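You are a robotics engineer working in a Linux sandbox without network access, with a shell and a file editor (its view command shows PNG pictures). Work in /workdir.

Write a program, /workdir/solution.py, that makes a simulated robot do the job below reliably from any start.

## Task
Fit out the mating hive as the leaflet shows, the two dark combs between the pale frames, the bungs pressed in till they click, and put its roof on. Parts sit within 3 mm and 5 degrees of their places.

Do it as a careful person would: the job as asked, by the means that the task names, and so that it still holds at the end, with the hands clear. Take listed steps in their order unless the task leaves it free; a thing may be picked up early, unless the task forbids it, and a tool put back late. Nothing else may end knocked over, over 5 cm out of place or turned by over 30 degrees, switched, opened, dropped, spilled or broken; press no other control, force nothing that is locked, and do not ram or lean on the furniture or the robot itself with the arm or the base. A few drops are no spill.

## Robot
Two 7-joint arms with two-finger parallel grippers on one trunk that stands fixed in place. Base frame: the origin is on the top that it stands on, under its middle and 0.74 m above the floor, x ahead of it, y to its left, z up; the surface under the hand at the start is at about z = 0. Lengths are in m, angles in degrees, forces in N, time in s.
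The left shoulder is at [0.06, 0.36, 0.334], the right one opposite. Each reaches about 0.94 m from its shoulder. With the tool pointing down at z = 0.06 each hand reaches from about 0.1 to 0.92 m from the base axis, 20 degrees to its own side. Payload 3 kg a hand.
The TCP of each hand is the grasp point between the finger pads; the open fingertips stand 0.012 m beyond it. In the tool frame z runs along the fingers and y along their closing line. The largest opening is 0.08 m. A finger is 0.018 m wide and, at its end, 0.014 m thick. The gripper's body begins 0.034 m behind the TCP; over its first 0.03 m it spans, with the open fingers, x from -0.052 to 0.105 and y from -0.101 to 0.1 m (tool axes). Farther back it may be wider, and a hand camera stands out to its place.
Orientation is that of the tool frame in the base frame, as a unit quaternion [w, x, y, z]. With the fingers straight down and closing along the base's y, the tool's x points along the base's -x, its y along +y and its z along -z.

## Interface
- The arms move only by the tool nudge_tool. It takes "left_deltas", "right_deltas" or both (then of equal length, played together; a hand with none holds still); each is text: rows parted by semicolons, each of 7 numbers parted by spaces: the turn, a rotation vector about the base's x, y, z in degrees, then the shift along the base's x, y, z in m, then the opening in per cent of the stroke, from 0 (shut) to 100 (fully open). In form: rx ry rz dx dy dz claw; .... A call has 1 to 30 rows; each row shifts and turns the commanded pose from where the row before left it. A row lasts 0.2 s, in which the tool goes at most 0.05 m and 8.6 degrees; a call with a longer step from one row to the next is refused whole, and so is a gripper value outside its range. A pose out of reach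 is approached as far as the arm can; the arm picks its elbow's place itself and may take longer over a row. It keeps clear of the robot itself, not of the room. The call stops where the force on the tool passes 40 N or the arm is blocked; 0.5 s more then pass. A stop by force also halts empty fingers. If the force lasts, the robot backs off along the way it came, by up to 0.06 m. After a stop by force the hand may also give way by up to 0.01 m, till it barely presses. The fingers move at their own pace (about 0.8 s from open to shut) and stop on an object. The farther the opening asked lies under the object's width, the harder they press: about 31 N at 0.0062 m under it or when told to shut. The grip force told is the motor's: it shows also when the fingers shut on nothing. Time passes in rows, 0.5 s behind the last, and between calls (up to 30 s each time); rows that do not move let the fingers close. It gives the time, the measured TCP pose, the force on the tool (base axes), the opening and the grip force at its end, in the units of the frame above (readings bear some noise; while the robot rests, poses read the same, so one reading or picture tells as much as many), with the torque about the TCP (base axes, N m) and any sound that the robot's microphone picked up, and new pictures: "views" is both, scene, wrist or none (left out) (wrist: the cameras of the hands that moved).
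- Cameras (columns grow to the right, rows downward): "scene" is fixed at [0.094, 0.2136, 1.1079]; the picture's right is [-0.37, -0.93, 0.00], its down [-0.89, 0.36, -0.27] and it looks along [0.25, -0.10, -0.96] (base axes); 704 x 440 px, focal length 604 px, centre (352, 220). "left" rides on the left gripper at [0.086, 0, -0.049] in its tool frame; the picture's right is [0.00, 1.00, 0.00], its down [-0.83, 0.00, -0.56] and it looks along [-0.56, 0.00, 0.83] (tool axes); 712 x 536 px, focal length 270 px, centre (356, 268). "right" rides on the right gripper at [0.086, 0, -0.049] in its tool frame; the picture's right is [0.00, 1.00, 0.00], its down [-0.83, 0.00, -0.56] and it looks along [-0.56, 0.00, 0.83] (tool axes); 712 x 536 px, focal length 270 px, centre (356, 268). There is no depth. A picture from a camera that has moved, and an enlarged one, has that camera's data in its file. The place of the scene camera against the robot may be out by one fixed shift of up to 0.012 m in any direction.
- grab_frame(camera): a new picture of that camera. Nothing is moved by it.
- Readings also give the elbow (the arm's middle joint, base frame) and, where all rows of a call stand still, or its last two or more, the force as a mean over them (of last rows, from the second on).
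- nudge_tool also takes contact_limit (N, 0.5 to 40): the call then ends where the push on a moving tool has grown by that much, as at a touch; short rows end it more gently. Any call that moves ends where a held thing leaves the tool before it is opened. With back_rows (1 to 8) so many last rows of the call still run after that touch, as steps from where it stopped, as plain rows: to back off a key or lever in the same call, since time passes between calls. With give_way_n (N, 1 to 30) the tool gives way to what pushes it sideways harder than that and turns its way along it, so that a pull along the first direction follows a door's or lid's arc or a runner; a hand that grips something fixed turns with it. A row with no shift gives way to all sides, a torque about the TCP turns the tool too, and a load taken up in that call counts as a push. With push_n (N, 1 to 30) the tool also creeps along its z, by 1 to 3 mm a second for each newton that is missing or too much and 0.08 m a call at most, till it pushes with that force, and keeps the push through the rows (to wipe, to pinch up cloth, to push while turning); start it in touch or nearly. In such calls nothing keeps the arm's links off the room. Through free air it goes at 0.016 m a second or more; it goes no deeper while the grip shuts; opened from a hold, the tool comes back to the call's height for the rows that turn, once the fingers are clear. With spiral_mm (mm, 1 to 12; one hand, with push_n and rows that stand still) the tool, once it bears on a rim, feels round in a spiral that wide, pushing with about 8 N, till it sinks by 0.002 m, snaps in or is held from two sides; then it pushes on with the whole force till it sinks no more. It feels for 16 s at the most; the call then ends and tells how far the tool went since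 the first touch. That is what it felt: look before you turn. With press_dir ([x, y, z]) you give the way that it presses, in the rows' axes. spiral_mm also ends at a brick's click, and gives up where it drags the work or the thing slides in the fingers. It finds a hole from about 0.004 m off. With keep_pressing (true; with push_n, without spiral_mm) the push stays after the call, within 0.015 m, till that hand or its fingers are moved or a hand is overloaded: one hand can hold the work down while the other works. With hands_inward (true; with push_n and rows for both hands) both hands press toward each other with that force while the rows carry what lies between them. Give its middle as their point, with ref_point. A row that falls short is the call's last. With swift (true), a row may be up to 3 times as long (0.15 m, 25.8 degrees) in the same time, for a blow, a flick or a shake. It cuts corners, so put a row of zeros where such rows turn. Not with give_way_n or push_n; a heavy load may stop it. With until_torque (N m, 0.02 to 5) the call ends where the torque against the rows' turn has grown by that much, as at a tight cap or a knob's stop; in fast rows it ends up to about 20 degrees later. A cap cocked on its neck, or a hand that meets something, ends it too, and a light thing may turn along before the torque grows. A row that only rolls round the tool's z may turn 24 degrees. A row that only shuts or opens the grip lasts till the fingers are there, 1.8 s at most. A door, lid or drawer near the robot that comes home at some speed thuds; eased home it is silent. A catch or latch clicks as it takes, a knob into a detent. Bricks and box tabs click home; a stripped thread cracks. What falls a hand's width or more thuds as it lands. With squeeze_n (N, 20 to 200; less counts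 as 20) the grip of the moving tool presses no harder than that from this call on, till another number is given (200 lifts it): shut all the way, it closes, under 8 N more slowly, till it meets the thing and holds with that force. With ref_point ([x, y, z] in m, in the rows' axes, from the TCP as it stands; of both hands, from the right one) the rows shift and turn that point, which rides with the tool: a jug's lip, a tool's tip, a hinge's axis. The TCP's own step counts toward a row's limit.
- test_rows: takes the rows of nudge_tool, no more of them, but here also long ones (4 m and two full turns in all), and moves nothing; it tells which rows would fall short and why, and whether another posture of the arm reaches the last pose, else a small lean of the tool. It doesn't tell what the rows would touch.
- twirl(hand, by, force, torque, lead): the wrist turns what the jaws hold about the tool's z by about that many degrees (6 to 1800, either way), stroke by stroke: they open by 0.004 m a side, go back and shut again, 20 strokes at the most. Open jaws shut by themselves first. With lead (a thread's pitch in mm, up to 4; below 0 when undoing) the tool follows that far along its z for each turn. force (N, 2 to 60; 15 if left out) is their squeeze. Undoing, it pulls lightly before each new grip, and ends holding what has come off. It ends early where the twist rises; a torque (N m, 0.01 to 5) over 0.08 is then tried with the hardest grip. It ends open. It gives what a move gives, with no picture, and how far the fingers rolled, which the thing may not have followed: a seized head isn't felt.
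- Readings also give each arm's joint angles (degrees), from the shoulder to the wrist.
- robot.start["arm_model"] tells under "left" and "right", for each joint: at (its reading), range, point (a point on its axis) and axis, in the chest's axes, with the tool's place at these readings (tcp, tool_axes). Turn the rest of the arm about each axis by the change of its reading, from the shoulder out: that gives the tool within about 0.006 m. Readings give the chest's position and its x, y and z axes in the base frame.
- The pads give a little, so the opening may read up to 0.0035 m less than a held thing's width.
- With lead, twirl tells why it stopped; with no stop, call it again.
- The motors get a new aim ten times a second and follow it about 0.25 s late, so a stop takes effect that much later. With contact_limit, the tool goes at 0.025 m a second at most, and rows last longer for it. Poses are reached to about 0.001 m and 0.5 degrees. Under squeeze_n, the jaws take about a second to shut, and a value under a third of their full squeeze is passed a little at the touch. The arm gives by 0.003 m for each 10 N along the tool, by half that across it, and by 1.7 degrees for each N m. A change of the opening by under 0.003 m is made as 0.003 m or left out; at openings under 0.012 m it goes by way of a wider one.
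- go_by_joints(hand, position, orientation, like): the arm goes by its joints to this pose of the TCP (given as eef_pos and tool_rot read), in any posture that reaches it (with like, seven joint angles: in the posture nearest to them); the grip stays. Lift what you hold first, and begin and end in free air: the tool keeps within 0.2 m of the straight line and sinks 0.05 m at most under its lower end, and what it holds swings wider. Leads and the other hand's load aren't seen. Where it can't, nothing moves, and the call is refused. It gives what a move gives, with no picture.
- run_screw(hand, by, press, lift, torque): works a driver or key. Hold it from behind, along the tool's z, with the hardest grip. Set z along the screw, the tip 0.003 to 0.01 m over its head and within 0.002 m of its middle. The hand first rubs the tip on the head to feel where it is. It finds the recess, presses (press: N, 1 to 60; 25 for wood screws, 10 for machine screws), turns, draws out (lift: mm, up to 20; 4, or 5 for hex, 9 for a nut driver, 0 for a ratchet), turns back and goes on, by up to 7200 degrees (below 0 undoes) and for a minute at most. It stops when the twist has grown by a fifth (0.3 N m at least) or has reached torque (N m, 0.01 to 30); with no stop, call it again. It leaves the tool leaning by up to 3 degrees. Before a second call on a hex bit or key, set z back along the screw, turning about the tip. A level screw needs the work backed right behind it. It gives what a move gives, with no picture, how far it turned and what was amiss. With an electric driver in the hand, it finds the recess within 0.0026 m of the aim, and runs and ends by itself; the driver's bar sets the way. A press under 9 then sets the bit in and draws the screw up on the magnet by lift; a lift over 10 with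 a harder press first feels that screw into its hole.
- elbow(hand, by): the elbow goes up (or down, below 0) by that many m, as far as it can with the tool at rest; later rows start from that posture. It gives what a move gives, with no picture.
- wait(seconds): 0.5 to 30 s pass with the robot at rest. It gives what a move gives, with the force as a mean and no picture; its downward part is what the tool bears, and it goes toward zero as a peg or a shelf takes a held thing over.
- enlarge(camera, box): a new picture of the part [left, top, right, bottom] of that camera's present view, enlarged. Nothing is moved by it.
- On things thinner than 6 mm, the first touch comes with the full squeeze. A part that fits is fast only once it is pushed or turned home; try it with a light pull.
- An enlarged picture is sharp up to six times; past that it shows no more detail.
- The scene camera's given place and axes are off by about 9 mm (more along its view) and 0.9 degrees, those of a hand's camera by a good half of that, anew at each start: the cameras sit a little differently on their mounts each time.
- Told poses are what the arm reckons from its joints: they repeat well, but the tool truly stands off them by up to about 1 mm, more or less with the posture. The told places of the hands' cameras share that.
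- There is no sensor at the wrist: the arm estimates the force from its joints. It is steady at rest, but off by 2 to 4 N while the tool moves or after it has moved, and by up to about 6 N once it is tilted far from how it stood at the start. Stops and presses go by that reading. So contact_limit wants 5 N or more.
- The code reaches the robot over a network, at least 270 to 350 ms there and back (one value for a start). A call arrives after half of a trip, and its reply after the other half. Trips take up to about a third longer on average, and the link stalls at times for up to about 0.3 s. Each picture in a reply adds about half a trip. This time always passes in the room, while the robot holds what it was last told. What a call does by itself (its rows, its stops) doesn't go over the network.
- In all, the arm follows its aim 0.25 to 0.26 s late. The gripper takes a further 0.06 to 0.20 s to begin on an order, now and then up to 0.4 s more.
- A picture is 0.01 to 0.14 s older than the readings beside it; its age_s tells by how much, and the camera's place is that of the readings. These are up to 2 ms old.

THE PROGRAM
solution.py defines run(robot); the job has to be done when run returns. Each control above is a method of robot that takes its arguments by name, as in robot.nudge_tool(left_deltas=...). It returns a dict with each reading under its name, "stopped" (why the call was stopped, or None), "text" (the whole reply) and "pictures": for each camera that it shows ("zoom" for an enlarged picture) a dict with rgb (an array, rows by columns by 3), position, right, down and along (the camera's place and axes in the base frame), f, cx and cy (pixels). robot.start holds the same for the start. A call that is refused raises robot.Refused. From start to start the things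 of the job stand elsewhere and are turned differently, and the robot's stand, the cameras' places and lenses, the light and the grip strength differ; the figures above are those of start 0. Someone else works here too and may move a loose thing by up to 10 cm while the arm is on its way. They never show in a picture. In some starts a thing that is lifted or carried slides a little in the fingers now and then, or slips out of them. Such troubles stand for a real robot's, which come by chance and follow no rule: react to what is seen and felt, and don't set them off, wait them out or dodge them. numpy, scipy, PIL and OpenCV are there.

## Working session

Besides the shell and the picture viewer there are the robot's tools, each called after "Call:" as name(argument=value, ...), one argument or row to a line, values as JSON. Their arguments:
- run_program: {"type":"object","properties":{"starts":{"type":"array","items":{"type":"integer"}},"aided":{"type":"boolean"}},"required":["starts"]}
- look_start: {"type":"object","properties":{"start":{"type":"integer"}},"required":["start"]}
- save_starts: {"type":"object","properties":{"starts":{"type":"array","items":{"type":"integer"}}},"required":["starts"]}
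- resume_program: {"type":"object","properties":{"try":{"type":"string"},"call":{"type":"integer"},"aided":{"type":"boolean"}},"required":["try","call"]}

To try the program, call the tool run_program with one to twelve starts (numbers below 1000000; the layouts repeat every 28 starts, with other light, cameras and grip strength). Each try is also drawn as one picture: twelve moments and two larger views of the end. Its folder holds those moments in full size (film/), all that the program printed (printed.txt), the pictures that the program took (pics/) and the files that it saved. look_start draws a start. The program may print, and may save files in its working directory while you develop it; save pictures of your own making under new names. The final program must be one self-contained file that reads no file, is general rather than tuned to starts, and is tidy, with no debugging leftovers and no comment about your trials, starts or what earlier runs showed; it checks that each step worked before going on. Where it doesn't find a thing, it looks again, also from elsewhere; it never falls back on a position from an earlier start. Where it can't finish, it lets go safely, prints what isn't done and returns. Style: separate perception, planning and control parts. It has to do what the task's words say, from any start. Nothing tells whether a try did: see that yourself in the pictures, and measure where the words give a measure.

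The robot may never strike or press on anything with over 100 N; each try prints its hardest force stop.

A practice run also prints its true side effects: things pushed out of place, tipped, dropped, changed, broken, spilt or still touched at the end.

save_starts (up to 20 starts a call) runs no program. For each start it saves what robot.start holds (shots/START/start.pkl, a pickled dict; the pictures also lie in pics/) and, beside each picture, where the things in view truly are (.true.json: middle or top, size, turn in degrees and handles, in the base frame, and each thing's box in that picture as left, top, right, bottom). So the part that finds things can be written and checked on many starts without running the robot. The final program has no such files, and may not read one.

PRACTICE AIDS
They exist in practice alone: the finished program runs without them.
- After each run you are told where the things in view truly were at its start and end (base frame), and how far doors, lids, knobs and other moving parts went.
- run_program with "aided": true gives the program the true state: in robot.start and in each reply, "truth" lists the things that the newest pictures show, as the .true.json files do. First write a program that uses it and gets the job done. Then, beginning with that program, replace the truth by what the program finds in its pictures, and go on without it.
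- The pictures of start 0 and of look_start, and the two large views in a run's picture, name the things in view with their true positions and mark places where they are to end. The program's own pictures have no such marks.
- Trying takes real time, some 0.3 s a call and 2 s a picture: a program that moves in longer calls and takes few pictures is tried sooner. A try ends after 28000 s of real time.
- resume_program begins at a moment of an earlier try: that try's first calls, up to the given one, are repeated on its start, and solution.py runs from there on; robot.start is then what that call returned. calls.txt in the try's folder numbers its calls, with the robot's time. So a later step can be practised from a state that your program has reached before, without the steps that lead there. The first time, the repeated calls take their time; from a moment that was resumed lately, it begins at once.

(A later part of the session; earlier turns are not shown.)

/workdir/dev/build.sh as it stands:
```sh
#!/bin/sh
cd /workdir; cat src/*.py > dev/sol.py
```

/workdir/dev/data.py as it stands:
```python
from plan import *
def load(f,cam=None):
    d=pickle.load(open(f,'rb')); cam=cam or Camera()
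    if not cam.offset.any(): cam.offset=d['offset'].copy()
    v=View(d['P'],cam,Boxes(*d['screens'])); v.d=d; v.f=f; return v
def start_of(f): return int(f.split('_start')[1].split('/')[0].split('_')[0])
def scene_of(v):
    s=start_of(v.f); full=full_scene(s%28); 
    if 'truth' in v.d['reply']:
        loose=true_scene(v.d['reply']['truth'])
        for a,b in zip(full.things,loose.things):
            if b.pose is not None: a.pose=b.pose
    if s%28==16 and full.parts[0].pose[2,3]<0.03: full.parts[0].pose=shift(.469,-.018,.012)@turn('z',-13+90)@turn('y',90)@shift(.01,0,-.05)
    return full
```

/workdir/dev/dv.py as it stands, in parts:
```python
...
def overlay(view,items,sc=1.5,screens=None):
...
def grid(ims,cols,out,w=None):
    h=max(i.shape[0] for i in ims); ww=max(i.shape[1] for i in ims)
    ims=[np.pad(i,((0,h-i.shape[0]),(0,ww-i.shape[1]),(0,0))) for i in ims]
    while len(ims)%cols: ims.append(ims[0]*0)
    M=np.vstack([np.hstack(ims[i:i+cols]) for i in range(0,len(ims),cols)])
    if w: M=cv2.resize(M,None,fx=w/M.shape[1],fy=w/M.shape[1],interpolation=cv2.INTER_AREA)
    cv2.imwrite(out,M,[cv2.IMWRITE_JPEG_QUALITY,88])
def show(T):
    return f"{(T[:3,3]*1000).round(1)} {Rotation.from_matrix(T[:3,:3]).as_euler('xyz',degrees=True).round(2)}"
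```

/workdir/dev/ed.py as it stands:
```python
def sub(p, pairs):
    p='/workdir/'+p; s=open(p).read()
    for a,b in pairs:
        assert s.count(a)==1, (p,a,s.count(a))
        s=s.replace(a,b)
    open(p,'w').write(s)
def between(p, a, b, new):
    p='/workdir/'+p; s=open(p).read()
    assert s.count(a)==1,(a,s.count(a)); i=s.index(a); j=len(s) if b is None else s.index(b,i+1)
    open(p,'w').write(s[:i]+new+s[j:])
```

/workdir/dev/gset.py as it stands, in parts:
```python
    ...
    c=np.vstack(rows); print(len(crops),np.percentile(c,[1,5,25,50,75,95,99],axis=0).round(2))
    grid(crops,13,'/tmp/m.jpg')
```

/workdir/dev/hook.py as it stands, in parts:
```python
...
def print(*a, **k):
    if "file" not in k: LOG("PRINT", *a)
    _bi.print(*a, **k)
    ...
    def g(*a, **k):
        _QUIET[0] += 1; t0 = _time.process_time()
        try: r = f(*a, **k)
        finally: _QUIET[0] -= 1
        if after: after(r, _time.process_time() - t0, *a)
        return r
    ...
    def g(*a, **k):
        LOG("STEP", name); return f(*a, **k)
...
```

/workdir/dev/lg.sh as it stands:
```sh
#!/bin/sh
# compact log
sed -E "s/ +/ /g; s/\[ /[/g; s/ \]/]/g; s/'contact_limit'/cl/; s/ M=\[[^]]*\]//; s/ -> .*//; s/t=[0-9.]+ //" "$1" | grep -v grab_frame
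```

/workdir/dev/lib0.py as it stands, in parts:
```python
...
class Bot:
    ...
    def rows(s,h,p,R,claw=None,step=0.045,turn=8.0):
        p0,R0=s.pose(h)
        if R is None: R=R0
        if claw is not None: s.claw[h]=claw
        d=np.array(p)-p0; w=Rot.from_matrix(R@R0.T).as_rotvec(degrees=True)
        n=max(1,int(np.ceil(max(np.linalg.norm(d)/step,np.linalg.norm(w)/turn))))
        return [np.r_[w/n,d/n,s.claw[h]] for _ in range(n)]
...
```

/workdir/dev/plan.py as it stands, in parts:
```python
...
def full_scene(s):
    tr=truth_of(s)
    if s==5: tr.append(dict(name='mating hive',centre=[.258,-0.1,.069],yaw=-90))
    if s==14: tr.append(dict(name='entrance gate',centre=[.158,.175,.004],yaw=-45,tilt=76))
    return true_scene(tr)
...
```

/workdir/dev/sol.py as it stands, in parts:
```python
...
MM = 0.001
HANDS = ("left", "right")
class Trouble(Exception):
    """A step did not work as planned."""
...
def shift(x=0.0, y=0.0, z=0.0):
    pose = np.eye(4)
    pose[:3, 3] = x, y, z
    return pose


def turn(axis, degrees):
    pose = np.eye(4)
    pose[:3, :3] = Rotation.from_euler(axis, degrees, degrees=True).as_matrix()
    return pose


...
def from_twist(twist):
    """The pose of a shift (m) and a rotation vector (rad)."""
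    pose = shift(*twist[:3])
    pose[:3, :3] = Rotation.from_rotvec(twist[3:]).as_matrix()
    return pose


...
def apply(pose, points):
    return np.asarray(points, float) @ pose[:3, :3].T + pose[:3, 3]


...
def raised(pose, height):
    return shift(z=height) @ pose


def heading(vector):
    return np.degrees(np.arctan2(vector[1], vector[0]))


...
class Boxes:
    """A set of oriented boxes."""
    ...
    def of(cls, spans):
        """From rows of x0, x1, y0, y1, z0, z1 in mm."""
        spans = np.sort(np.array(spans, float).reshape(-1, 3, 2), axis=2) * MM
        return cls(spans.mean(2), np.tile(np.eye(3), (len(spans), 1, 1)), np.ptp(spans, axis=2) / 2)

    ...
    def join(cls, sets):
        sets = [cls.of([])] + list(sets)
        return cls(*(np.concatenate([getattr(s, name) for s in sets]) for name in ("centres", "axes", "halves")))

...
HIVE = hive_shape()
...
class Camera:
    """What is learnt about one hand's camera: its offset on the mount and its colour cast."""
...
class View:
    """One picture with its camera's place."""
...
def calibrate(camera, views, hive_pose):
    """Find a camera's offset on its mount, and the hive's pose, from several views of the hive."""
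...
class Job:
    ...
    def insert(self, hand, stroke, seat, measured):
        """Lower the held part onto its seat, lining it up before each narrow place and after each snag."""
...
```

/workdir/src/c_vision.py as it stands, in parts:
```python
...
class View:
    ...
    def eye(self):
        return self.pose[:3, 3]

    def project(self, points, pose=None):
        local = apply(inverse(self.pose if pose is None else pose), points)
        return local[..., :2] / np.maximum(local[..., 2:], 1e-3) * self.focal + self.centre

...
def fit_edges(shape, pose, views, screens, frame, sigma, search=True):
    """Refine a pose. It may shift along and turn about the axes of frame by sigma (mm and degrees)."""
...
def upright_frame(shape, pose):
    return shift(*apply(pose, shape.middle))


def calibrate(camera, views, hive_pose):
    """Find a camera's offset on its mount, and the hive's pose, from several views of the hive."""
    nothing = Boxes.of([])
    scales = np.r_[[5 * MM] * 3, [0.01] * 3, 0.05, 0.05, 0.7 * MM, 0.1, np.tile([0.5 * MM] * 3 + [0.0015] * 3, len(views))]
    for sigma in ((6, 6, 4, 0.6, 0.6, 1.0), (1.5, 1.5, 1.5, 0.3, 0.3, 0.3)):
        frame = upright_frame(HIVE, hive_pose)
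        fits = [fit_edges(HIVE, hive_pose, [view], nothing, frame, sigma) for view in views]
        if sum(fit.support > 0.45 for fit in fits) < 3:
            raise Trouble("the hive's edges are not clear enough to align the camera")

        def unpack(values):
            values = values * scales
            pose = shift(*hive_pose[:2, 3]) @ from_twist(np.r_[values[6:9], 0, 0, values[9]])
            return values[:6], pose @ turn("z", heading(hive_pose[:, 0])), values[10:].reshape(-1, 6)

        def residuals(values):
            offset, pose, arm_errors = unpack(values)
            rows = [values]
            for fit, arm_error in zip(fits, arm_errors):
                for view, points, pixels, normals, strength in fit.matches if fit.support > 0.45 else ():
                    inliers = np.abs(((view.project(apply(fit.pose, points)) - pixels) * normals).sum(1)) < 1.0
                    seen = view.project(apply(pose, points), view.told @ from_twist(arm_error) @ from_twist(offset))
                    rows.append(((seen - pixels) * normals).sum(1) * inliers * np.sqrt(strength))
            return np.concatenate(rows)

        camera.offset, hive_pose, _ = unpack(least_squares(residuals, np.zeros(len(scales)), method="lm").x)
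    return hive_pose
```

```bash
cd /workdir; sh dev/lg.sh runs/020_start59/log.txt | cut -c1-170 | awk '/==== excluder/,0' | head -75
```

```text
==== excluder (after call 77)
PLAN fit excluder left cost 0.9 tilt 0 [(0, 0, 112), 90, 6, 20, 14] 0.4s
STEP take
#78 nudge l n=1 p=[227.3 -198.8 269.7] F=[0.4 -1.3 0.7] w=20.2 
#79 go_by r n=1 p=[380.2 -646.9 413.6] F=[0.2 0.2 0.5] w=79.9 
#80 go_by l n=1 p=[491.2 26.3 269.9] F=[0.2 -0.8 1.5] w=20.2 
 fit EXCLUDER s=3 sup=0.98 n=82 d=[-0.43 -0.07 -0.08] r=[0.02 0.73 0.06]
#82 nudge l n=4 p=[490.9 25.8 155.3] F=[0.5 -0.7 1.3] w=20.2 
 fit EXCLUDER s=3 sup=0.98 n=82 d=[0.71 -0.43 3.12] r=[0.15 0.02 -0.02]
#84 nudge l n=11 {cl: 6.0} p=[489.5 26.8 113.4] F=[0.3 -1.4 0.5] w=20.2 
#85 nudge l n=1 p=[489.5 26.6 113.5] F=[0.3 -2. 0.4] w=6.0 
#86 nudge l n=4 p=[489.7 27.2 144.1] F=[1.4 -0.9 -0.3] w=6.0 
#87 nudge l n=5 p=[490. 27.6 270.6] F=[-0.3 -1. -0.4] w=6.0 
STEP insert
#88 go_by l n=1 p=[323.8 -243.1 269.2] F=[1. -1.2 0.9] w=6.0 
 fit EXCLUDER s=2 sup=0.96 n=83 d=[-0.79 -0.89 1.64] r=[0.6 0.14 0.26]
 fit HIVE s=1.5 sup=0.97 n=417 d=[1.8 2.03 3.76] r=[-0. -0.05 -0.19]
#90 nudge l n=1 p=[326.7 -242.4 269.9] F=[1. -1.4 1.] w=6.0 
#91 nudge l n=2 p=[327.1 -241.6 249.3] F=[0.4 -1.3 1.1] w=6.0 
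 fit EXCLUDER s=2 sup=0.97 n=83 d=[1.15 -0.06 0.35] r=[0.05 -0.2 -0.]
 fit HIVE s=1.5 sup=0.96 n=412 d=[1.48 2.23 3.86] r=[-0.02 -0.05 -0.19]
#93 nudge l n=12 {cl: 8.0} p=[326. -242.3 226.4] F=[0.4 -0.5 0.5] w=6.0 
#94 nudge l n=28 {cl: 8.0} p=[325.8 -242.2 117.9] F=[-0.2 0.1 1.7] w=6.0 stopped in row 28 (left hand): TOUCH 
#95 nudge l n=1 p=[326. -242.2 117.7] F=[0.9 -0.6 1.1] w=8.0 
#96 nudge l n=4 p=[325.9 -242.5 147.7] F=[0.4 -0.4 0.] w=8.0 
#97 nudge l n=5 p=[325.3 -242.1 270.] F=[-0.5 -0.3 -0.8] w=8.0 
#98 nudge l n=1 p=[325.3 -242.3 269.9] F=[-0.5 -0.3 -0.5] w=79.9 
STEP sits_right
 fit HIVE s=1.5 sup=0.96 n=441 d=[1.74 1.7 3.68] r=[0. -0.04 -0.22]
 fit EXCLUDER s=1.5 sup=1.00 n=78 d=[-0.22 0.02 -0.28] r=[-0.01 0.03 -0.17]
==== feeder (after call 99)
PLAN fit feeder left cost 3.5 tilt -0 [(0, 0, 105), 0, 12, 16, 20] 0.5s
STEP take
#100 nudge l n=1 p=[325.3 -242.3 269.9] F=[-0.4 -0.3 -0.5] w=31.8 
#101 go_by l n=1 p=[511.4 -265.6 269.9] F=[1.1 -1.1 0.4] w=31.8 
 fit FEEDER s=3 sup=1.00 n=298 d=[-0.46 1.59 1.64] r=[-0.08 -0.15 0.05]
#103 nudge l n=5 p=[510.6 -263.8 149.2] F=[0.1 -0.6 1.1] w=31.8 
 fit FEEDER s=3 sup=0.99 n=272 d=[-1. -0.71 0.42] r=[-0.07 -0.08 0.05]
#105 nudge l n=12 {cl: 6.0} p=[509.4 -266.1 105.4] F=[-0.3 -0.7 1.2] w=31.8 
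#106 nudge l n=1 p=[509.3 -266.1 105.6] F=[-1. 0.2 3.4] w=11.5 
#107 nudge l n=4 p=[509.8 -266. 134.4] F=[-0.3 -1.8 -0.8] w=11.5 
#108 nudge l n=5 p=[509.8 -266.4 269.2] F=[0.1 -1.3 -2.4] w=11.5 
STEP insert
#109 go_by l n=1 p=[324.5 -279.6 270.] F=[0.2 -0.4 -0.4] w=11.5 
 fit FEEDER s=2 sup=0.67 n=247 d=[-1.57 -0.1 1.39] r=[-0.27 0.61 -0.35]
 fit FEEDER s=8 sup=0.93 n=254 d=[-2.69 -0.66 0.1] r=[0.13 0.06 0.23]
 fit HIVE s=1.5 sup=0.70 n=125 d=[1.95 0.86 -1.61] r=[0.01 0.02 -0.1]
#111 nudge l n=1 p=[329.6 -277.6 269.9] F=[-0.2 0. -0.2] w=11.5 
#112 nudge l n=2 p=[329.3 -277.7 242.6] F=[0.3 -1.2 -0.1] w=11.5 
 fit FEEDER s=2 sup=0.93 n=252 d=[-0.56 0.17 0.11] r=[-0.05 -0.04 0.1]
 fit HIVE s=1.5 sup=0.64 n=117 d=[1.68 0.59 -0.86] r=[0.02 0.02 -0.06]
#114 nudge l n=12 {cl: 8.0} p=[328.9 -278.3 229.5] F=[-0.1 -0.8 -1.] w=11.5 stopped in row 12 (left hand): TOUCH 
#115 nudge l n=2 p=[328.8 -278.2 242.8] F=[0.1 -1.6 -0.6] w=11.5 
 fit FEEDER s=2 sup=0.94 n=251 d=[1.33 0.04 -0.19] r=[-0.04 -0.92 -0.02]
 fit HIVE s=1.5 sup=0.65 n=117 d=[1.61 0.48 -0.71] r=[0.02 0.01 -0.09]
#117 nudge l n=12 {cl: 8.0} p=[329. -278.9 230.4] F=[0.9 -0.8 1.] w=11.5 stopped in row 11 (left hand): TOUCH 
#118 nudge l n=2 p=[329.6 -278.5 243.8] F=[1.8 -1. -0.7] w=11.5 
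 fit FEEDER s=2 sup=0.94 n=250 d=[0.33 0.04 -0.42] r=[0.02 -0.14 0.04]
 fit HIVE s=1.5 sup=0.66 n=118 d=[1.73 0.57 -0.79] r=[0.02 0.01 -0.1]
#120 nudge l n=12 {cl: 8.0} p=[328.9 -278.1 230.4] F=[1.8 -1.2 0.6] w=11.5 stopped in row 11 (left hand): TOUCH 
#121 nudge l n=2 p=[329.6 -277.2 244.1] F=[1.1 -0.5 -1.3] w=11.5 
 fit FEEDER s=2 sup=0.93 n=250 d=[0.49 -0.24 0.28] r=[0.02 -0.26 0.04]
 fit HIVE s=1.5 sup=0.65 n=135 d=[1.84 1.5 -0.78] r=[0.01 0.02 -0.07]
#123 nudge l n=13 {cl: 8.0} p=[329.4 -278.2 230.7] F=[0.2 -0.2 2.] w=11.5 stopped in row 12 (left hand): TOUCH 
#124 nudge l n=2 p=[329.1 -278.6 242.7] F=[0. -0.2 -0.8] w=11.5 
 fit FEEDER s=2 sup=0.95 n=251 d=[0.23 0.9 -0.08] r=[0.17 -0.11 -0.01]
 fit HIVE s=1.5 sup=0.64 n=117 d=[1.9 0.59 -0.69] r=[0.02 0.01 -0.07]
#126 nudge l n=12 {cl: 8.0} p=[330.4 -278.2 230.4] F=[-0.2 0.2 1.] w=11.5 stopped in row 11 (left hand): TOUCH 
#127 nudge l n=2 p=[330.2 -277.9 244.8] F=[0.5 -0.7 -0.1] w=11.5 
 fit FEEDER s=2 sup=0.94 n=251 d=[0.2 -0.73 -0.06] r=[-0.1 0.02 0.05]
 fit HIVE s=1.5 sup=0.67 n=117 d=[1.79 0.83 -0.77] r=[0.02 0.01 -0.09]
#129 nudge l n=14 {cl: 8.0} p=[328. -278.1 221.6] F=[-0.3 -0.9 0.1] w=11.5 
#130 nudge l n=28 {cl: 8.0} p=[328.1 -278.9 117.8] F=[-1.4 -1. 1.4] w=11.5 stopped in row 28 (left hand): TOUCH 
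#131 nudge l n=16 p=[328.8 -277.8 242.4] F=[0.2 -1.3 -2.1] w=11.5 
 fit FEEDER s=2 sup=0.92 n=251 d=[-0.49 1.04 0.16] r=[0.26 0.04 -0.01]
```

```bash
cd /workdir; sh dev/lg.sh runs/020_start72/log.txt | cut -c1-170 | awk '/==== gate/,0' | sed -n 18,50p; echo ======; sh dev/lg.sh runs/020_start70/log.txt | cut -c1-200 | awk '/==== gate/,/==== excl/' | head -70
```

```text
#36 nudge l n=1 p=[600.2 601.5 269.4] F=[-1.9 -0.9 -0.5] w=12.0 
#37 nudge l n=16 {cl: 6.0} p=[599.6 601. 110.7] F=[-1. -2.6 -2.7] w=12.0 
#38 nudge l n=10 {cl: 6.0} p=[600.8 601.2 97.1] F=[-3.8 -0.4 1.4] w=12.0 stopped in row 10 (left hand): TOUCH 
#39 nudge l n=1 p=[600.3 600.7 97.] F=[-2. -1.9 0.8] w=32.0 
#40 nudge l n=4 p=[599.4 600.5 127.] F=[-2.2 -0.6 -1.3] w=32.0 
#41 nudge l n=5 p=[599.8 600.8 270.] F=[-1.9 -2.5 -0.1] w=32.0 
 fit FEEDER s=3 sup=1.00 n=298 d=[0.11 -0.63 -0.63] r=[-0.18 0.07 0.01]
PLAN slide gate left cost 2.4 d=[-0.05 -55. 50.99] r=[0. 0. 0.] 2.1s
STEP slide
#43 nudge l n=1 p=[599.8 600.8 269.6] F=[-2. -2.5 0.] w=60.0 
#44 go_by l n=1 p=[468.9 -19. 136.1] F=[-2.3 -2.9 -1.4] w=60.0 
 fit GATE s=3 sup=0.68 n=180 d=[0.27 0.82 -0.43] r=[0.04 -0.02 0.03]
 best GATE sup=0.68 col=0.71 n=180 [456.8 -67.8 2.2] [86.25 89.95 163.33] 0.3s
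#46 nudge l n=3 p=[468.8 -19.3 61.] F=[-0.1 -1.5 1.] w=60.0 
 fit GATE s=3 sup=0.82 n=177 d=[-0.12 0.08 -0.15] r=[-0.01 0.02 0.08]
 best GATE sup=0.00 col=0.00 n=0 [0. 0. 0.] [0. 0. 0.] 0.3s
PRINT gate: the gate is not where it was
#48 nudge l n=4 p=[468.3 -19. 90.8] F=[-0.5 -2. 0.2] w=60.0 
#49 nudge l n=2 p=[467.7 -19.1 135.5] F=[-2.3 0.8 -1.2] w=60.0 
#50 go_by l n=1 p=[550.7 200.6 455.5] F=[-1.2 -0.6 0.6] w=60.0 
 best GATE sup=0.87 col=0.62 n=209 [456.7 -68.8 2.1] [41.39 89.97 117.65] 0.5s
PLAN slide gate left cost 2.6 d=[0. -54.18 51.86] r=[0. 0. 0.] 2.5s
STEP slide
#52 nudge l n=1 p=[550.5 201.1 456.] F=[-0.1 0.3 0.2] w=60.0 
#53 go_by l n=1 p=[468.9 -20.2 135.4] F=[-1.8 -1.4 -2.2] w=60.0 
 fit GATE s=3 sup=0.73 n=180 d=[-0.27 0.32 0.69] r=[-0.78 -0. 0.05]
 best GATE sup=0.72 col=0.70 n=180 [456.5 -68. 2.3] [91.27 89.94 168.33] 0.4s
#55 nudge l n=3 p=[468.4 -19.6 61.] F=[-2.6 -2.1 -0.4] w=60.0 
 fit GATE s=3 sup=0.80 n=177 d=[-0.28 -0.08 0.] r=[-0.1 0.02 0.07]
 best GATE sup=0.79 col=0.36 n=177 [456.6 -68. 2.6] [102.17 89.92 179.27] 0.4s
PRINT gate: the gate is not where it was
#57 nudge l n=4 p=[468. -19. 91.3] F=[-1.9 -0.7 -0.2] w=60.0 
#58 nudge l n=2 p=[467.6 -19.4 135.7] F=[-2. -1.9 -0.9] w=60.0 
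======
==== gate (after call 22)
PLAN fit gate right cost 5.0 tilt -5 [(0, 0, 35), 90, 60, 12, 20] 1.1s
STEP take
#23 nudge r n=1 p=[539.4 -199.5 361.1] F=[0.4 -1.1 -0.1] w=80.0 
#24 go_by l n=1 p=[209.7 510.3 583.7] F=[0.5 -0.1 -2.] w=80.0 
PRINT gate: the right arm has no clear way
PLAN fit gate right cost 5.0 tilt -5 [(0, 0, 35), 90, 60, 12, 20] 1.1s
STEP take
#25 nudge r n=1 p=[539.4 -199.4 361.1] F=[0.5 -1.2 -0.4] w=80.0 
#26 go_by l n=1 p=[210. 509.8 584.1] F=[0.8 0.1 -0.6] w=80.0 
PRINT gate: the right arm has no clear way
PLAN fit gate right cost 5.0 tilt -5 [(0, 0, 35), 90, 60, 12, 20] 1.1s
STEP take
#27 nudge r n=1 p=[539.4 -199.3 361.1] F=[0.5 -1.2 -0.3] w=80.0 
#28 go_by l n=1 p=[210.4 510. 584.] F=[0.3 0.2 -1.8] w=80.0 
#29 go_by r n=1 p=[169.6 186.9 270.3] F=[-1. -0.6 -0.1] w=80.0 
 fit GATE s=3 sup=1.00 n=106 d=[-0.44 -0.01 0.72] r=[0.03 -0.01 0.01]
#31 nudge r n=8 p=[169.4 186.8 102.9] F=[0.1 -0.3 1.1] w=80.0 ["right hand out of reach, approached as far as the arm can: row 7 (row 7: the arm would meet the robot's body; short by 0.019 m and 0.0 d
PRINT gate: the right hand was stopped: out of reach
#32 nudge r n=4 p=[169.8 186.2 132.6] F=[-0.8 -1. 0.8] w=80.0 
#33 nudge r n=5 p=[168.8 186.6 270.3] F=[-0.1 -1.5 0.2] w=80.0 
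PLAN fit gate right cost 5.0 tilt -5 [(0, 0, 35), 90, 60, 12, 20] 1.1s
STEP take
#34 nudge r n=1 p=[169. 186.5 269.8] F=[-0.1 -1.7 0.3] w=80.0 
#35 go_by r n=1 p=[169. 186.5 269.8] F=[0. -1.7 0.4] w=80.0 
 fit GATE s=3 sup=1.00 n=106 d=[-0.11 -0.23 -0.02] r=[-0.01 -0.01 0.]
#37 nudge r n=8 p=[169.5 186.7 102.5] F=[-1.6 -0.8 0.9] w=80.0 ["right hand out of reach, approached as far as the arm can: row 7 (row 7: the arm would meet the robot's body; short by 0.019 m and 0.0 
PRINT gate: the right hand was stopped: out of reach
#38 nudge r n=4 p=[169.4 186. 133.1] F=[-0.5 -1.7 0.5] w=80.0 
#39 nudge r n=5 p=[169.8 186.1 270.4] F=[0.6 -2. 0.2] w=80.0 
PLAN fit gate right cost 4.9 tilt -5 [(0, 0, 35), 90, 60, 12, 20] 1.1s
STEP take
#40 nudge r n=1 p=[169.7 186.2 270.] F=[0.6 -1.9 0.3] w=80.0 
#41 go_by r n=1 p=[169.7 186.2 270.] F=[0.6 -2. 0.3] w=80.0 
 fit GATE s=3 sup=1.00 n=106 d=[0.02 0.31 -0.11] r=[0.02 -0.01 0.01]
#43 nudge r n=8 p=[169.7 186.9 58.4] F=[-1.7 -0.5 1.] w=80.0 
 fit GATE s=3 sup=0.97 n=128 d=[0.75 -0.16 -0.04] r=[-0.01 0.01 -0.01]
#45 nudge r n=12 {cl: 6.0} p=[170.1 186.1 12.9] F=[0.4 -1.2 0.8] w=80.0 
#46 nudge r n=1 p=[170. 185.9 12.8] F=[0.6 -1.3 0.9] w=59.2 
#47 nudge r n=4 p=[169.9 185.8 42.2] F=[-0.8 -1.3 -2.] w=59.2 
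#48 nudge r n=8 p=[169.6 185.5 270.6] F=[0. -1.1 -0.8] w=59.2 
STEP hand_over
#49 nudge l n=1 p=[210.1 509.8 583.9] F=[0.7 0.1 -1.3] w=40.0 
#50 REFUSED go_by_joints was refused: it found no way there; nothing moved
#51 go_by r n=1 p=[465.4 -145.9 364.1] F=[-0.8 -1.5 -0.5] w=59.2 
#52 go_by r n=1 p=[379.6 -493.3 414.2] F=[0.3 -1.2 -0.8] w=59.2 
#53 go_by l n=1 p=[379.8 406.6 413.9] F=[1.8 0.3 0.5] w=40.0 
#54 go_by r n=1 p=[419.9 -26.3 326.7] F=[0.4 -1.5 0.6] w=59.2 
 fit GATE s=2 sup=0.91 n=77 d=[0.07 -0.63 -0.4] r=[-0.19 0.06 0.01]
#56 go_by l n=1 p=[420. 87.5 408.] F=[1.6 0.3 -0.2] w=40.0 
#57 nudge l n=1 p=[420.7 71.5 395.4] F=[2.1 0.7 0.3] w=40.0 
 fit GATE s=2 sup=0.89 n=160 d=[-1.72 0.7 0.74] r=[0.07 -0.4 -0.09]
#59 nudge l n=1 p=[421.1 50.8 375.3] F=[3.1 0.4 -1.2] w=40.0 
 fit GATE s=2 sup=0.83 n=145 d=[0.24 0.12 0.13] r=[0.06 -0.15 0.17]
#61 nudge l n=9 {cl: 6.0} p=[420.7 26.6 355.7] F=[2. 0.5 -0.6] w=40.0 
#62 nudge l n=1 p=[420.8 26.8 355.8] F=[2.5 1. -0.3] w=18.0 
#63 nudge r n=1 p=[419.9 -26.5 326.7] F=[-0.8 -1.1 0.5] w=80.0 
#64 nudge r n=4 p=[419.7 -42. 352.3] F=[0.9 -1. 0.1] w=80.0 
#65 nudge r n=2 p=[419.9 -67.6 394.8] F=[-0.6 0.5 2.2] w=80.0 
STEP insert
#66 go_by r n=1 p=[380.1 -493.4 414.4] F=[0.3 -1.2 -0.3] w=80.0 
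#67 go_by l n=1 p=[170.3 -49. 269.4] F=[3.2 -1.9 -1.2] w=18.0 
 fit GATE s=2 sup=0.87 n=120 d=[0.1 -0.14 0.23] r=[0.02 -0.24 -0.01]
 fit HIVE s=1.5 sup=0.96 n=488 d=[-0.23 0.4 0.85] r=[0. -0.12 0.08]
#69 nudge l n=1 p=[171.1 -49.9 269.3] F=[3.5 -0.8 -0.9] w=18.0 
#70 nudge l n=7 p=[170.7 -50.4 172.] F=[0.7 -0.9 -0.9] w=18.0 
 fit GATE s=2 sup=0.88 n=119 d=[-0.62 0.47 -0.42] r=[0.11 0.37 0.19]
 fit HIVE s=1.5 sup=0.92 n=401 d=[-0.28 0.49 0.8] r=[0.05 -0.13 0.08]
#72 nudge l n=15 {cl: 8.0} p=[177.6 -49.2 149.9] F=[0.5 -0.8 -1.6] w=18.0 
#73 nudge l n=12 {cl: 8.0} p=[177.3 -49.9 106.1] F=[0.6 0.8 3.3] w=18.0 
```

```bash
cd /workdir; for s in 56 57 59 61 70 72; do grep calib runs/020_start$s/log.txt; done; for s in 56 57 59 61 70; do echo == $s; python3 - <<E
import re,numpy as np
h=None;rows={'l':[],'r':[]}
for l in open('runs/020_start$s/log.txt'):
    if 'grab_frame' in l: h=l.split()[-1][0]
    m=re.search(r'fit HIVE s=1.5 sup=([\d.]+) n=(\d+) d=\[(.*?)\]',l)
    if m: rows[h].append([float(m[1]),float(m[2])]+[float(x) for x in m[3].split()])
np.set_printoptions(precision=2,suppress=True)
for h,r in rows.items():
    if r: r=np.array(r); g=r[r[:,0]>.8]; print(h,len(r),'good',len(g),'mean',g[:,2:].mean(0),'sd',g[:,2:].std(0),'min sup',r[:,0].min())
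E
done; sh dev/lg.sh runs/020_start59/log.txt | cut -c1-170 | head -24
```

```text
  calib [324.4 100.7   0. ] [ 0.    0.   -0.09] [ 2.91 -3.57 -0.7   0.27 -7.49  1.89]
  calib [324.9 100.5  -0.1] [0.   0.   0.06] [ 1.99  2.   -3.74  6.11 -1.83  2.76]
  calib [324.9 200.2   0. ] [ 0.    0.   -0.03] [ 9.44  0.37  1.61 -1.55  4.37  3.91]
  calib [325.6 200.5   0.1] [0.   0.   0.04] [ -3.03  -4.47   5.39   7.74 -10.07  -2.34]
  calib [ 323.7 -199.     0.1] [ 0.    0.   -0.08] [-2.12  0.69 -0.46  3.48 -1.1  -0.58]
  calib [ 324.9 -200.1   -0.3] [0.   0.   0.04] [ -5.29  -0.7  -13.38  11.05   4.04  -2.  ]
  calib [ 274.8 -100.    -0.1] [ 0.    0.   -0.05] [ 0.72 -2.4  -4.09 -0.4   0.26 -4.39]
  calib [274.2 -99.9   0.2] [0.   0.   0.03] [ 4.05  2.92 12.58  2.37  8.06  8.87]
  calib [275.4 -49.3   0.1] [0.   0.   0.02] [-4.83 -1.55  4.64 -7.2   2.89  1.14]
  calib [275.5 -49.9  -0.2] [ 0.   0.  -0.1] [-4.2   0.16 -9.75 -6.13 -5.25 -3.14]
  calib [324.6  -0.5   0. ] [ 0.    0.   -0.02] [-1.63  1.47  2.37 -3.64 -1.62  6.47]
  calib [324.9  -0.6  -0.1] [0.   0.   0.07] [ 8.19  1.65 -3.01  2.64  4.97 -3.93]
== 56
l 21 good 21 mean [-0.14 -0.48  0.05] sd [0.2  0.76 0.21] min sup 0.83
r 7 good 7 mean [ 0.51  0.07 -0.06] sd [0.21 0.56 0.16] min sup 0.93
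== 57
l 31 good 31 mean [-0.59 -0.36  0.03] sd [0.16 0.19 0.15] min sup 0.82
r 7 good 7 mean [-0.1   0.49  0.45] sd [0.12 0.47 0.21] min sup 0.93
== 59
l 141 good 9 mean [-0.34  0.34  3.7 ] sd [1.45 1.22 0.15] min sup 0.57
== 61
l 23 good 23 mean [ 0.96 -0.31  0.16] sd [0.2  0.15 0.28] min sup 0.89
r 5 good 5 mean [ 0.48 -0.03 -0.01] sd [0.14 0.11 0.05] min sup 0.96
== 70
l 27 good 27 mean [0.09 0.38 0.52] sd [0.17 0.24 0.18] min sup 0.81
#1 go_by l n=1 p=[384.2 330.1 490.5] F=[2.1 1.3 0.7] w=79.9 
#3 go_by r n=1 p=[383. -329.8 492.1] F=[-0.5 1.3 -1.3] w=79.9 
 best HIVE sup=0.95 col=0.40 n=448 [324. -197.4 -0.6] [0.22 0.01 -0.25] 0.5s
 best HIVE sup=0.98 col=0.44 n=541 [332.4 -197.6 -13.] [-0.31 -0.52 -0.06] 0.4s
#5 go_by r n=1 p=[379.4 -647.6 414.] F=[0.4 1. 0.5] w=79.9 
#6 go_by l n=1 p=[359.3 -136. 312.8] F=[0.2 -0.3 0.9] w=79.9 
#8 go_by l n=1 p=[313.8 -29.5 444.8] F=[0.1 -0.3 -0.5] w=79.9 
#10 go_by l n=1 p=[331.7 -196.4 321.4] F=[2. 1.1 2.1] w=79.9 
#12 go_by l n=1 p=[583.3 -15.1 348.2] F=[2.5 0.3 1.5] w=79.9 
 calib [323.7 -199. 0.1] [0. 0. -0.08] [-2.12 0.69 -0.46 3.48 -1.1 -0.58]
#14 go_by l n=1 p=[380.1 360.7 414.1] F=[-0.5 -0.9 0.5] w=79.9 
#15 go_by r n=1 p=[319.7 -222. 334.7] F=[0.1 0.3 0.2] w=79.9 
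#17 go_by r n=1 p=[278.4 -255.2 406.8] F=[-0.3 0.7 -0.2] w=79.9 
#19 go_by r n=1 p=[323. -198.6 335.4] F=[-0.3 0.8 0.1] w=79.9 
#21 go_by r n=1 p=[543.1 -391.9 362.] F=[2.8 0.9 0.1] w=79.9 
 calib [324.9 -200.1 -0.3] [0. 0. 0.04] [-5.29 -0.7 -13.38 11.05 4.04 -2.]
 best LEAFLET sup=0.74 col=0.77 n=490 [644.9 -239.7 0.9] [-0.3 33.08 -0.14] 2.0s
 best ROOF sup=0.83 col=0.80 n=2076 [512.2 -499.4 -1.9] [-0.33 0.03 -179.89] 1.1s
 best EXCLUDER sup=0.73 col=0.82 n=1584 [491.5 26.4 6.5] [-0.01 -0.05 -176.09] 1.0s
 best COMB sup=0.77 col=0.75 n=1643 [488.8 67.2 5.9] [0.07 -0.06 3.85] 1.1s
 best COMB sup=0.80 col=0.71 n=1664 [486.3 108.5 5.1] [0.28 0.03 3.96] 0.3s
 best FOUNDATION sup=0.67 col=0.62 n=1641 [483.9 149. 4.5] [0.13 0.01 3.93] 6.0s
 best FOUNDATION sup=0.72 col=0.77 n=1272 [479.2 183.9 8.8] [-0.03 -0.02 4.] 3.5s
 best RACK sup=0.85 col=0.77 n=1336 [487.6 86.2 -1.1] [0.18 -0.07 3.61] 2.3s
```

```bash
cd /workdir/dev; cat > cal.py <<'E'
from data import *
import sol,re
def raw(run,h):
    out=[]; cam=Camera()
    side={int(l.split()[0][1:]):l.split()[-1] for l in open(f'/workdir/runs/{run}/log.txt') if 'grab_frame' in l}
    for n in sorted(side)[:10]:
        if side[n]==h:
            d=pickle.load(open(f'/workdir/runs/{run}/v{n:03d}.pkl','rb')); out.append(View(d['P'],cam,Boxes(*d['screens'])))
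    return cam,out
if __name__=='__main__':
    run=sys.argv[1]; cam,vs=raw(run,sys.argv[2])
    fe=sol.fit_edges
    def spy(shape,pose,views,*a):
        f=fe(shape,pose,views,*a); print(f'   {f.support:.2f} n{f.count}',show(f.pose)); return f
    sol.fit_edges=spy
    for init in (shift(.3324,-.1976,-.013),shift(.3245,-.2,0)):
        cam.offset=np.zeros(6); p=calibrate(cam,vs,init); print(show(p),cam.offset*1e3)
E
python3 cal.py 020_start59 left
```

```text
   0.95 n450 [ 323.7 -198.    -2.1] [ 0.41  0.09 -0.29]
   0.78 n491 [ 326.2 -200.5   -6.7] [0.07 0.14 0.01]
   0.95 n615 [ 327.7 -198.9    2.3] [ 0.02 -0.31  0.  ]
   0.74 n519 [ 326.  -198.    -7.8] [ 0.27 -0.55 -0.02]
   0.83 n409 [ 320.5 -197.7   -5.5] [ 0.19 -0.23 -0.15]
   0.94 n450 [ 324.3 -200.4    1.8] [ 0.28  0.14 -0.21]
   0.99 n490 [ 324.3 -199.5    5.8] [-0.16 -0.1   0.05]
   0.95 n615 [ 325.  -198.4    4.6] [ 0.04 -0.14 -0.03]
   0.71 n508 [ 324.5 -198.2    0.2] [-0.09  0.21 -0.06]
   0.83 n409 [ 323.1 -199.1   -0.6] [-0.02 -0.15 -0.11]
[ 323.7 -199.     0.1] [ 0.    0.   -0.07] [-2.177   0.6516 -0.4641  3.3773 -0.9039 -0.5678]
   0.95 n448 [ 324.  -197.1   -0.5] [ 0.26  0.06 -0.25]
   0.99 n490 [ 326.7 -200.6    3.1] [-0.12 -0.33  0.03]
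   0.95 n615 [ 327.7 -198.8    2.6] [ 0.04 -0.31 -0.  ]
   0.98 n525 [ 326.  -198.     3.4] [ 0.28 -0.05 -0.12]
   0.95 n400 [ 323.4 -197.1    3.6] [ 0.12  0.31 -0.15]
   0.95 n448 [ 324.7 -199.8   -0.1] [-0.   -0.01 -0.05]
   0.99 n491 [ 324.9 -199.9    0.1] [ 0.01 -0.02  0.03]
   0.95 n615 [ 324.9 -199.6   -0.2] [-0.03  0.01 -0.02]
   0.98 n527 [ 324.9 -199.7    0.4] [-0.03 -0.01 -0.  ]
   0.95 n400 [ 324.6 -199.9    0.2] [-0.06  0.02  0.  ]
[ 324.9 -199.7    0. ] [ 0.  0. -0.] [ 0.5727 -1.4498  2.9366 -0.9476 -6.2613 -3.0699]
```

```bash
cd /workdir/dev; cat > /tmp/e.py <<'E'
import sys; sys.path.insert(0,'/workdir/dev')
from ed import *
between('src/c_vision.py','def calibrate(camera, views, hive_pose):',None,'''def adjust(views, fits, hive_pose):
    """The camera's offset and the hive's pose on the table that explain the edges matched in several views."""
    scales = np.r_[[5 * MM] * 3, [0.01] * 3, 0.05, 0.05, 0.7 * MM, 0.1, np.tile([0.5 * MM] * 3 + [0.0015] * 3, len(views))]

    def unpack(values):
        values = values * scales
        pose = shift(*hive_pose[:2, 3]) @ from_twist(np.r_[values[6:9], 0, 0, values[9]])
        return values[:6], pose @ turn("z", heading(hive_pose[:, 0])), values[10:].reshape(-1, 6)

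    def residuals(values):
        offset, pose, arm_errors = unpack(values)
        rows = [values]
        for fit, arm_error in zip(fits, arm_errors):
            for view, points, pixels, normals, strength in fit.matches:
                inliers = np.abs(((view.project(apply(fit.pose, points)) - pixels) * normals).sum(1)) < 1.0
                seen = view.project(apply(pose, points), view.told @ from_twist(arm_error) @ from_twist(offset))
                rows.append(((seen - pixels) * normals).sum(1) * inliers * np.sqrt(strength))
        return np.concatenate(rows)

    return unpack(least_squares(residuals, np.zeros(len(scales)), method="lm").x)[:2]


def calibrate(camera, views, hive_pose):
    """Find a camera's offset on its mount, and the hive's pose, from several views of the hive."""
    hive_pose = shift(*hive_pose[:2, 3]) @ turn("z", heading(hive_pose[:, 0]))
    for heights, sigma in (((-9, 0, 9), (7, 7, 4, 0.6, 0.6, 1)), ((-4, 0, 4), (4, 4, 3, 0.4, 0.4, 0.6)),
                           ((0,), (1.5, 1.5, 1.5, 0.3, 0.3, 0.3))):
        firsts = [raised(hive_pose, height * MM) for height in heights]
        fits = [max((fit_edges(HIVE, pose, [view], Boxes.of([]), upright_frame(HIVE, pose), sigma) for pose in firsts),
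                    key=lambda fit: fit.support) for view in views]
        least = max(0.45, sorted(fit.support for fit in fits)[-3:][0] - 0.12)
        fits = [fit for fit in fits if fit.support > least]
        if len(fits) < 3:
            raise Trouble("the hive's edges are not clear enough to align the camera")
        camera.offset, hive_pose = adjust(fits, hive_pose)
    return hive_pose


''')
sub('src/c_vision.py',[('def adjust(views, fits, hive_pose):','def adjust(fits, hive_pose):'),('[0.0015] * 3, len(views))]','[0.0015] * 3, len(fits))]')])
E
python3 /tmp/e.py; sh build.sh; cat > cal2.py <<'E'
from cal import *
from multiprocessing import Pool
def one(run):
    rng=np.random.default_rng(1); out=[]
    true=full_scene(start_of(run+'/')%28).hive.pose
    for h in HANDS:
        cam,vs=raw(run,h); told=[v.told for v in vs]; res=[]
        for k in range(3):
            extra=from_twist(np.r_[rng.normal(0,.004,3),rng.normal(0,.005,3)]*(k>0))
            for v,t in zip(vs,told): v.told=t@extra
            cam.offset=np.zeros(6); t0=time.time()
            p=calibrate(cam,vs,shift(*rng.normal(0,.005,3))@true)
            sup=[fit_edges(HIVE,p,[v],Boxes.of([]),upright_frame(HIVE,p),(.3,.3,.3,.05,.05,.05),False).support for v in vs]
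            res.append(f"{np.linalg.norm((p-true)[:3,3])*1e3:.1f}/{min(sup):.2f}/{(vs[0].eye[2]*1e3)%100:.1f}")
        out.append(' '.join(res)+f" {time.time()-t0:.0f}s")
    return run[-7:]+' '+' | '.join(out)
if __name__=='__main__':
    for r in Pool(2).imap(one,[f'020_start{s}' for s in (56,57,59,61,70,72)]+[f'019_start{s}' for s in (28,29,33,44)]): print(r,flush=True)
E
OMP_NUM_THREADS=1 python3 cal2.py
```

```text
start56 1.3/0.92/81.1 1.3/0.91/81.1 1.4/0.92/81.1 2s | 0.7/0.95/83.1 0.8/0.95/83.1 0.7/0.95/83.2 2s
start57 0.5/0.93/78.8 0.5/0.93/78.8 0.4/0.93/78.8 2s | 1.2/0.95/74.0 1.2/0.96/74.0 1.2/0.96/74.1 2s
start59 0.7/0.94/77.4 0.7/0.94/77.3 0.7/0.94/77.4 2s | 0.7/0.94/93.2 0.7/0.94/93.2 0.6/0.94/93.2 2s
start61 0.7/0.95/83.9 0.7/0.95/83.8 0.7/0.95/83.9 2s | 1.4/0.91/67.2 1.5/0.92/67.2 1.4/0.92/67.3 2s
start70 0.8/0.91/75.4 0.8/0.91/75.3 0.8/0.91/75.4 2s | 0.3/0.95/89.5 0.3/0.95/89.4 0.2/0.95/89.5 2s
start72 1.1/0.92/77.8 1.1/0.92/77.8 1.1/0.92/77.8 2s | 0.9/0.95/82.9 0.9/0.95/82.9 0.9/0.95/83.0 2s
start28 0.4/0.95/87.4 0.4/0.95/87.4 0.4/0.95/87.5 2s | 0.8/0.89/83.0 0.9/0.90/83.0 0.8/0.90/83.1 2s
start29 0.5/0.96/79.8 0.5/0.96/79.8 0.6/0.96/79.8 2s | 0.5/0.90/82.4 0.4/0.91/82.4 0.5/0.90/82.4 2s
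start33 1.0/0.94/75.7 1.0/0.94/75.6 1.1/0.94/75.6 2s | 0.4/0.95/75.6 0.5/0.95/75.6 0.4/0.95/75.7 2s
start44 0.5/0.92/67.4 0.5/0.92/67.4 0.5/0.92/67.4 2s | 0.9/0.95/81.2 0.9/0.95/81.2 0.9/0.95/81.3 2s
```

```bash
cd /workdir/dev; cat > ov.py <<'E'
# usage: ov.py RUN n1 n2 ... -> /tmp/m.jpg with the last fit(s) of each view drawn
from data import *
import sol
def fits_of(f):
    out=[]
    if os.path.exists(f):
        with open(f,'rb') as h:
            while True:
                try: out.append(pickle.load(h))
                except EOFError: break
    return out
if __name__=='__main__':
    run=sys.argv[1]; ims=[]
    for n in sys.argv[2:]:
        f=f'/workdir/runs/{run}/v{int(n):03d}'; v=load(f+'.pkl'); last={x[0]:x for x in fits_of(f+'.fits')}
        im=overlay(v,[(getattr(sol,k),x[2]) for k,x in last.items()],sc=1.0); cv2.putText(im,n,(5,20),0,.7,(0,255,255),2); ims.append(im)
    grid(ims,2 if len(ims)<5 else 3,'/tmp/m.jpg',w=1400 if len(ims)>1 else None)
E
python3 ov.py 020_start72 45 47; cd ..; sh dev/lg.sh runs/020_start57/log.txt | cut -c1-170 | grep -B4 -A3 "PRINT" | head -70;  sh dev/lg.sh runs/020_start61/log.txt | cut -c1-220 | grep -B4 -A3 -E "PRINT|40 N" | head -40
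```

```text
 fit GATE s=3 sup=0.94 n=146 d=[0.22 -0.06 -0.11] r=[-0.07 0.01 -0.02]
#27 nudge l n=7 p=[506.9 285.9 61.7] F=[-0.4 -0.2 0.4] w=80.1 
 fit GATE s=3 sup=0.91 n=146 d=[-0.47 -0.15 -0.17] r=[0.02 0.11 -0.01]
 best GATE sup=0.92 col=0.36 n=146 [459.1 275.8 2.2] [0.02 -75.75 -167.65] 0.3s
PRINT gate: the gate is not where it was
#29 nudge l n=4 p=[506.5 286.3 92.1] F=[-1. 0.3 -0.5] w=80.1 
#30 nudge l n=6 p=[506.4 286.3 270.7] F=[-0.6 0.2 -1.2] w=80.1 
#31 go_by l n=1 p=[529.5 442.5 456.3] F=[-0.5 0.9 -0.5] w=80.1 
--
 fit GATE s=3 sup=0.99 n=146 d=[0.14 -1.08 0.08] r=[-0.36 0.03 -0.09]
#36 nudge l n=7 p=[506.6 286.2 60.9] F=[-1. -0.6 -1.1] w=80.1 
 fit GATE s=3 sup=0.81 n=146 d=[0.42 -0.44 0.81] r=[0.04 0.12 0.01]
 best GATE sup=0.00 col=0.00 n=0 [0. 0. 0.] [0. 0. 0.] 0.3s
PRINT gate: the gate is not where it was
#38 nudge l n=4 p=[506.7 284.9 90.8] F=[-1.3 -0.1 -2.2] w=80.1 
#39 nudge l n=6 p=[506.1 286.4 270.8] F=[-0.8 -0.6 -0.2] w=80.1 
#40 go_by l n=1 p=[504.2 348.7 200.6] F=[-1.3 -0.9 0.] w=80.1 
--
 fit BUNG s=3 sup=0.87 n=55 d=[-1.22 0.63 -0.13] r=[-0. -0. -0.]
#295 nudge l n=7 p=[267.5 595.3 67.9] F=[-0.1 -0.7 1.8] w=50.0 
 fit BUNG s=3 sup=0.78 n=55 d=[-0.43 -0.19 0.05] r=[-0.01 -0.03 0.]
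 best BUNG sup=0.80 col=0.82 n=55 [266.8 595.2 0.1] [0.01 -0.03 -2.92] 0.0s
PRINT first bung: the first bung is not where it was
#297 nudge l n=4 p=[267.4 595.1 98.2] F=[0.3 -0.9 -0.3] w=50.0 
#298 nudge l n=6 p=[266.6 595.5 269.9] F=[-0.5 -1. -1.1] w=50.0 
PLAN fit first bung left cost 2.4 tilt 15 [(0, 0, 23), 0, 34, 13.5, 16] 0.6s
--
#353 nudge r n=1 p=[511.2 -87.6 56.7] F=[-1.1 -1.4 -0.2] w=16.1 
#354 nudge r n=4 p=[511.6 -87.1 86.7] F=[-0.5 -1.5 -1.4] w=16.1 
#355 nudge r n=7 p=[511.2 -87.3 181.5] F=[-1.6 0.1 1.6] w=0.0 stopped in row 4 (right hand): the held thing left the tool 
#356 nudge r n=1 p=[511.4 -87.1 181.9] F=[-1. 0. 1.8] w=39.9 
PRINT roof: the roof slipped out of the right hand
#357 go_by r n=1 p=[379.2 -359.8 414.] F=[-0.4 1.6 1.6] w=39.9 
#358 go_by l n=1 p=[422.6 389.3 359.9] F=[-0.7 -1. -0.1] w=79.4 
 best ROOF sup=0.92 col=0.63 n=215 [509.5 -89.2 -0.5] [0.13 0.03 172.63] 0.2s
--
STEP sits_right
 fit ROOF s=1.5 sup=0.99 n=134 d=[-0.27 0.89 -2.71] r=[0.63 0.11 -0.14]
STEP stand_clear
#385 go_by r n=1 p=[379.9 -360.4 413.7] F=[-1.2 0.1 2.] w=80.1 
PRINT The hive is fitted out.
#228 nudge r n=3 p=[247.8 -504.4 68.1] F=[-0.6 -0.5 1.8] w=59.6 
 fit CROWN s=3 sup=0.92 n=177 d=[0.27 0.21 0.21] r=[0.07 0.02 0.04]
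#230 nudge r n=1 p=[247.7 -504.4 68.4] F=[-0.3 -0.7 1.8] w=0.0 
#231 nudge r n=9 {cl: 6.0} p=[247.4 -504.6 33.2] F=[1.9 -0.6 2.1] w=0.0 
#232 nudge r n=8 {cl: 5.0} p=[247.9 -504.4 22.8] F=[-0.7 0.5 1.3] w=0.0 stopped in row 8 (right hand): the force on the tool passed its limit at 40 N (the readings are from after the stop) 
#233 nudge r n=30 {'push_n': 6} p=[301.3 -594.7 22.7] F=[0.3 6.3 11.8] w=0.0 
#234 nudge r n=21 {'push_n': 6} p=[344.2 -666.8 22.8] F=[-1.4 1.6 11.1] w=0.0 
#235 nudge r n=1 p=[342.7 -666.5 39.1] F=[-0.8 -0.7 1.4] w=0.0 
--
 fit BUNG s=3 sup=0.81 n=54 d=[-0.93 0.05 -0.12] r=[0. -0. -0.06]
#267 nudge r n=7 p=[217.7 234.9 69.1] F=[0.2 0.6 -0.4] w=50.4 
 fit BUNG s=3 sup=0.71 n=55 d=[0.18 0.02 -0.04] r=[0. -0.02 -0.02]
 best BUNG sup=0.80 col=0.82 n=57 [280.8 231.1 0.3] [-0. -0.03 -3.43] 0.0s
PRINT first bung: the first bung is not where it was
#269 nudge r n=4 p=[218. 234.7 98.4] F=[-0.2 0. -1.5] w=50.4 
#270 nudge r n=6 p=[217.6 234.3 269.1] F=[1.2 -0.1 0.5] w=50.4 
PLAN fit first bung right cost 3.1 tilt 15 [(0, 0, 23), 90, 34, 13.5, 16] 1.3s
--
STEP sits_right
 fit ROOF s=1.5 sup=0.92 n=136 d=[-0.13 0.11 -0.73] r=[-0.05 0.32 -0.17]
STEP stand_clear
#355 go_by l n=1 p=[379.8 359.6 413.8] F=[0.7 -1.6 0.3] w=80.1 
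PRINT The hive is fitted out.
```

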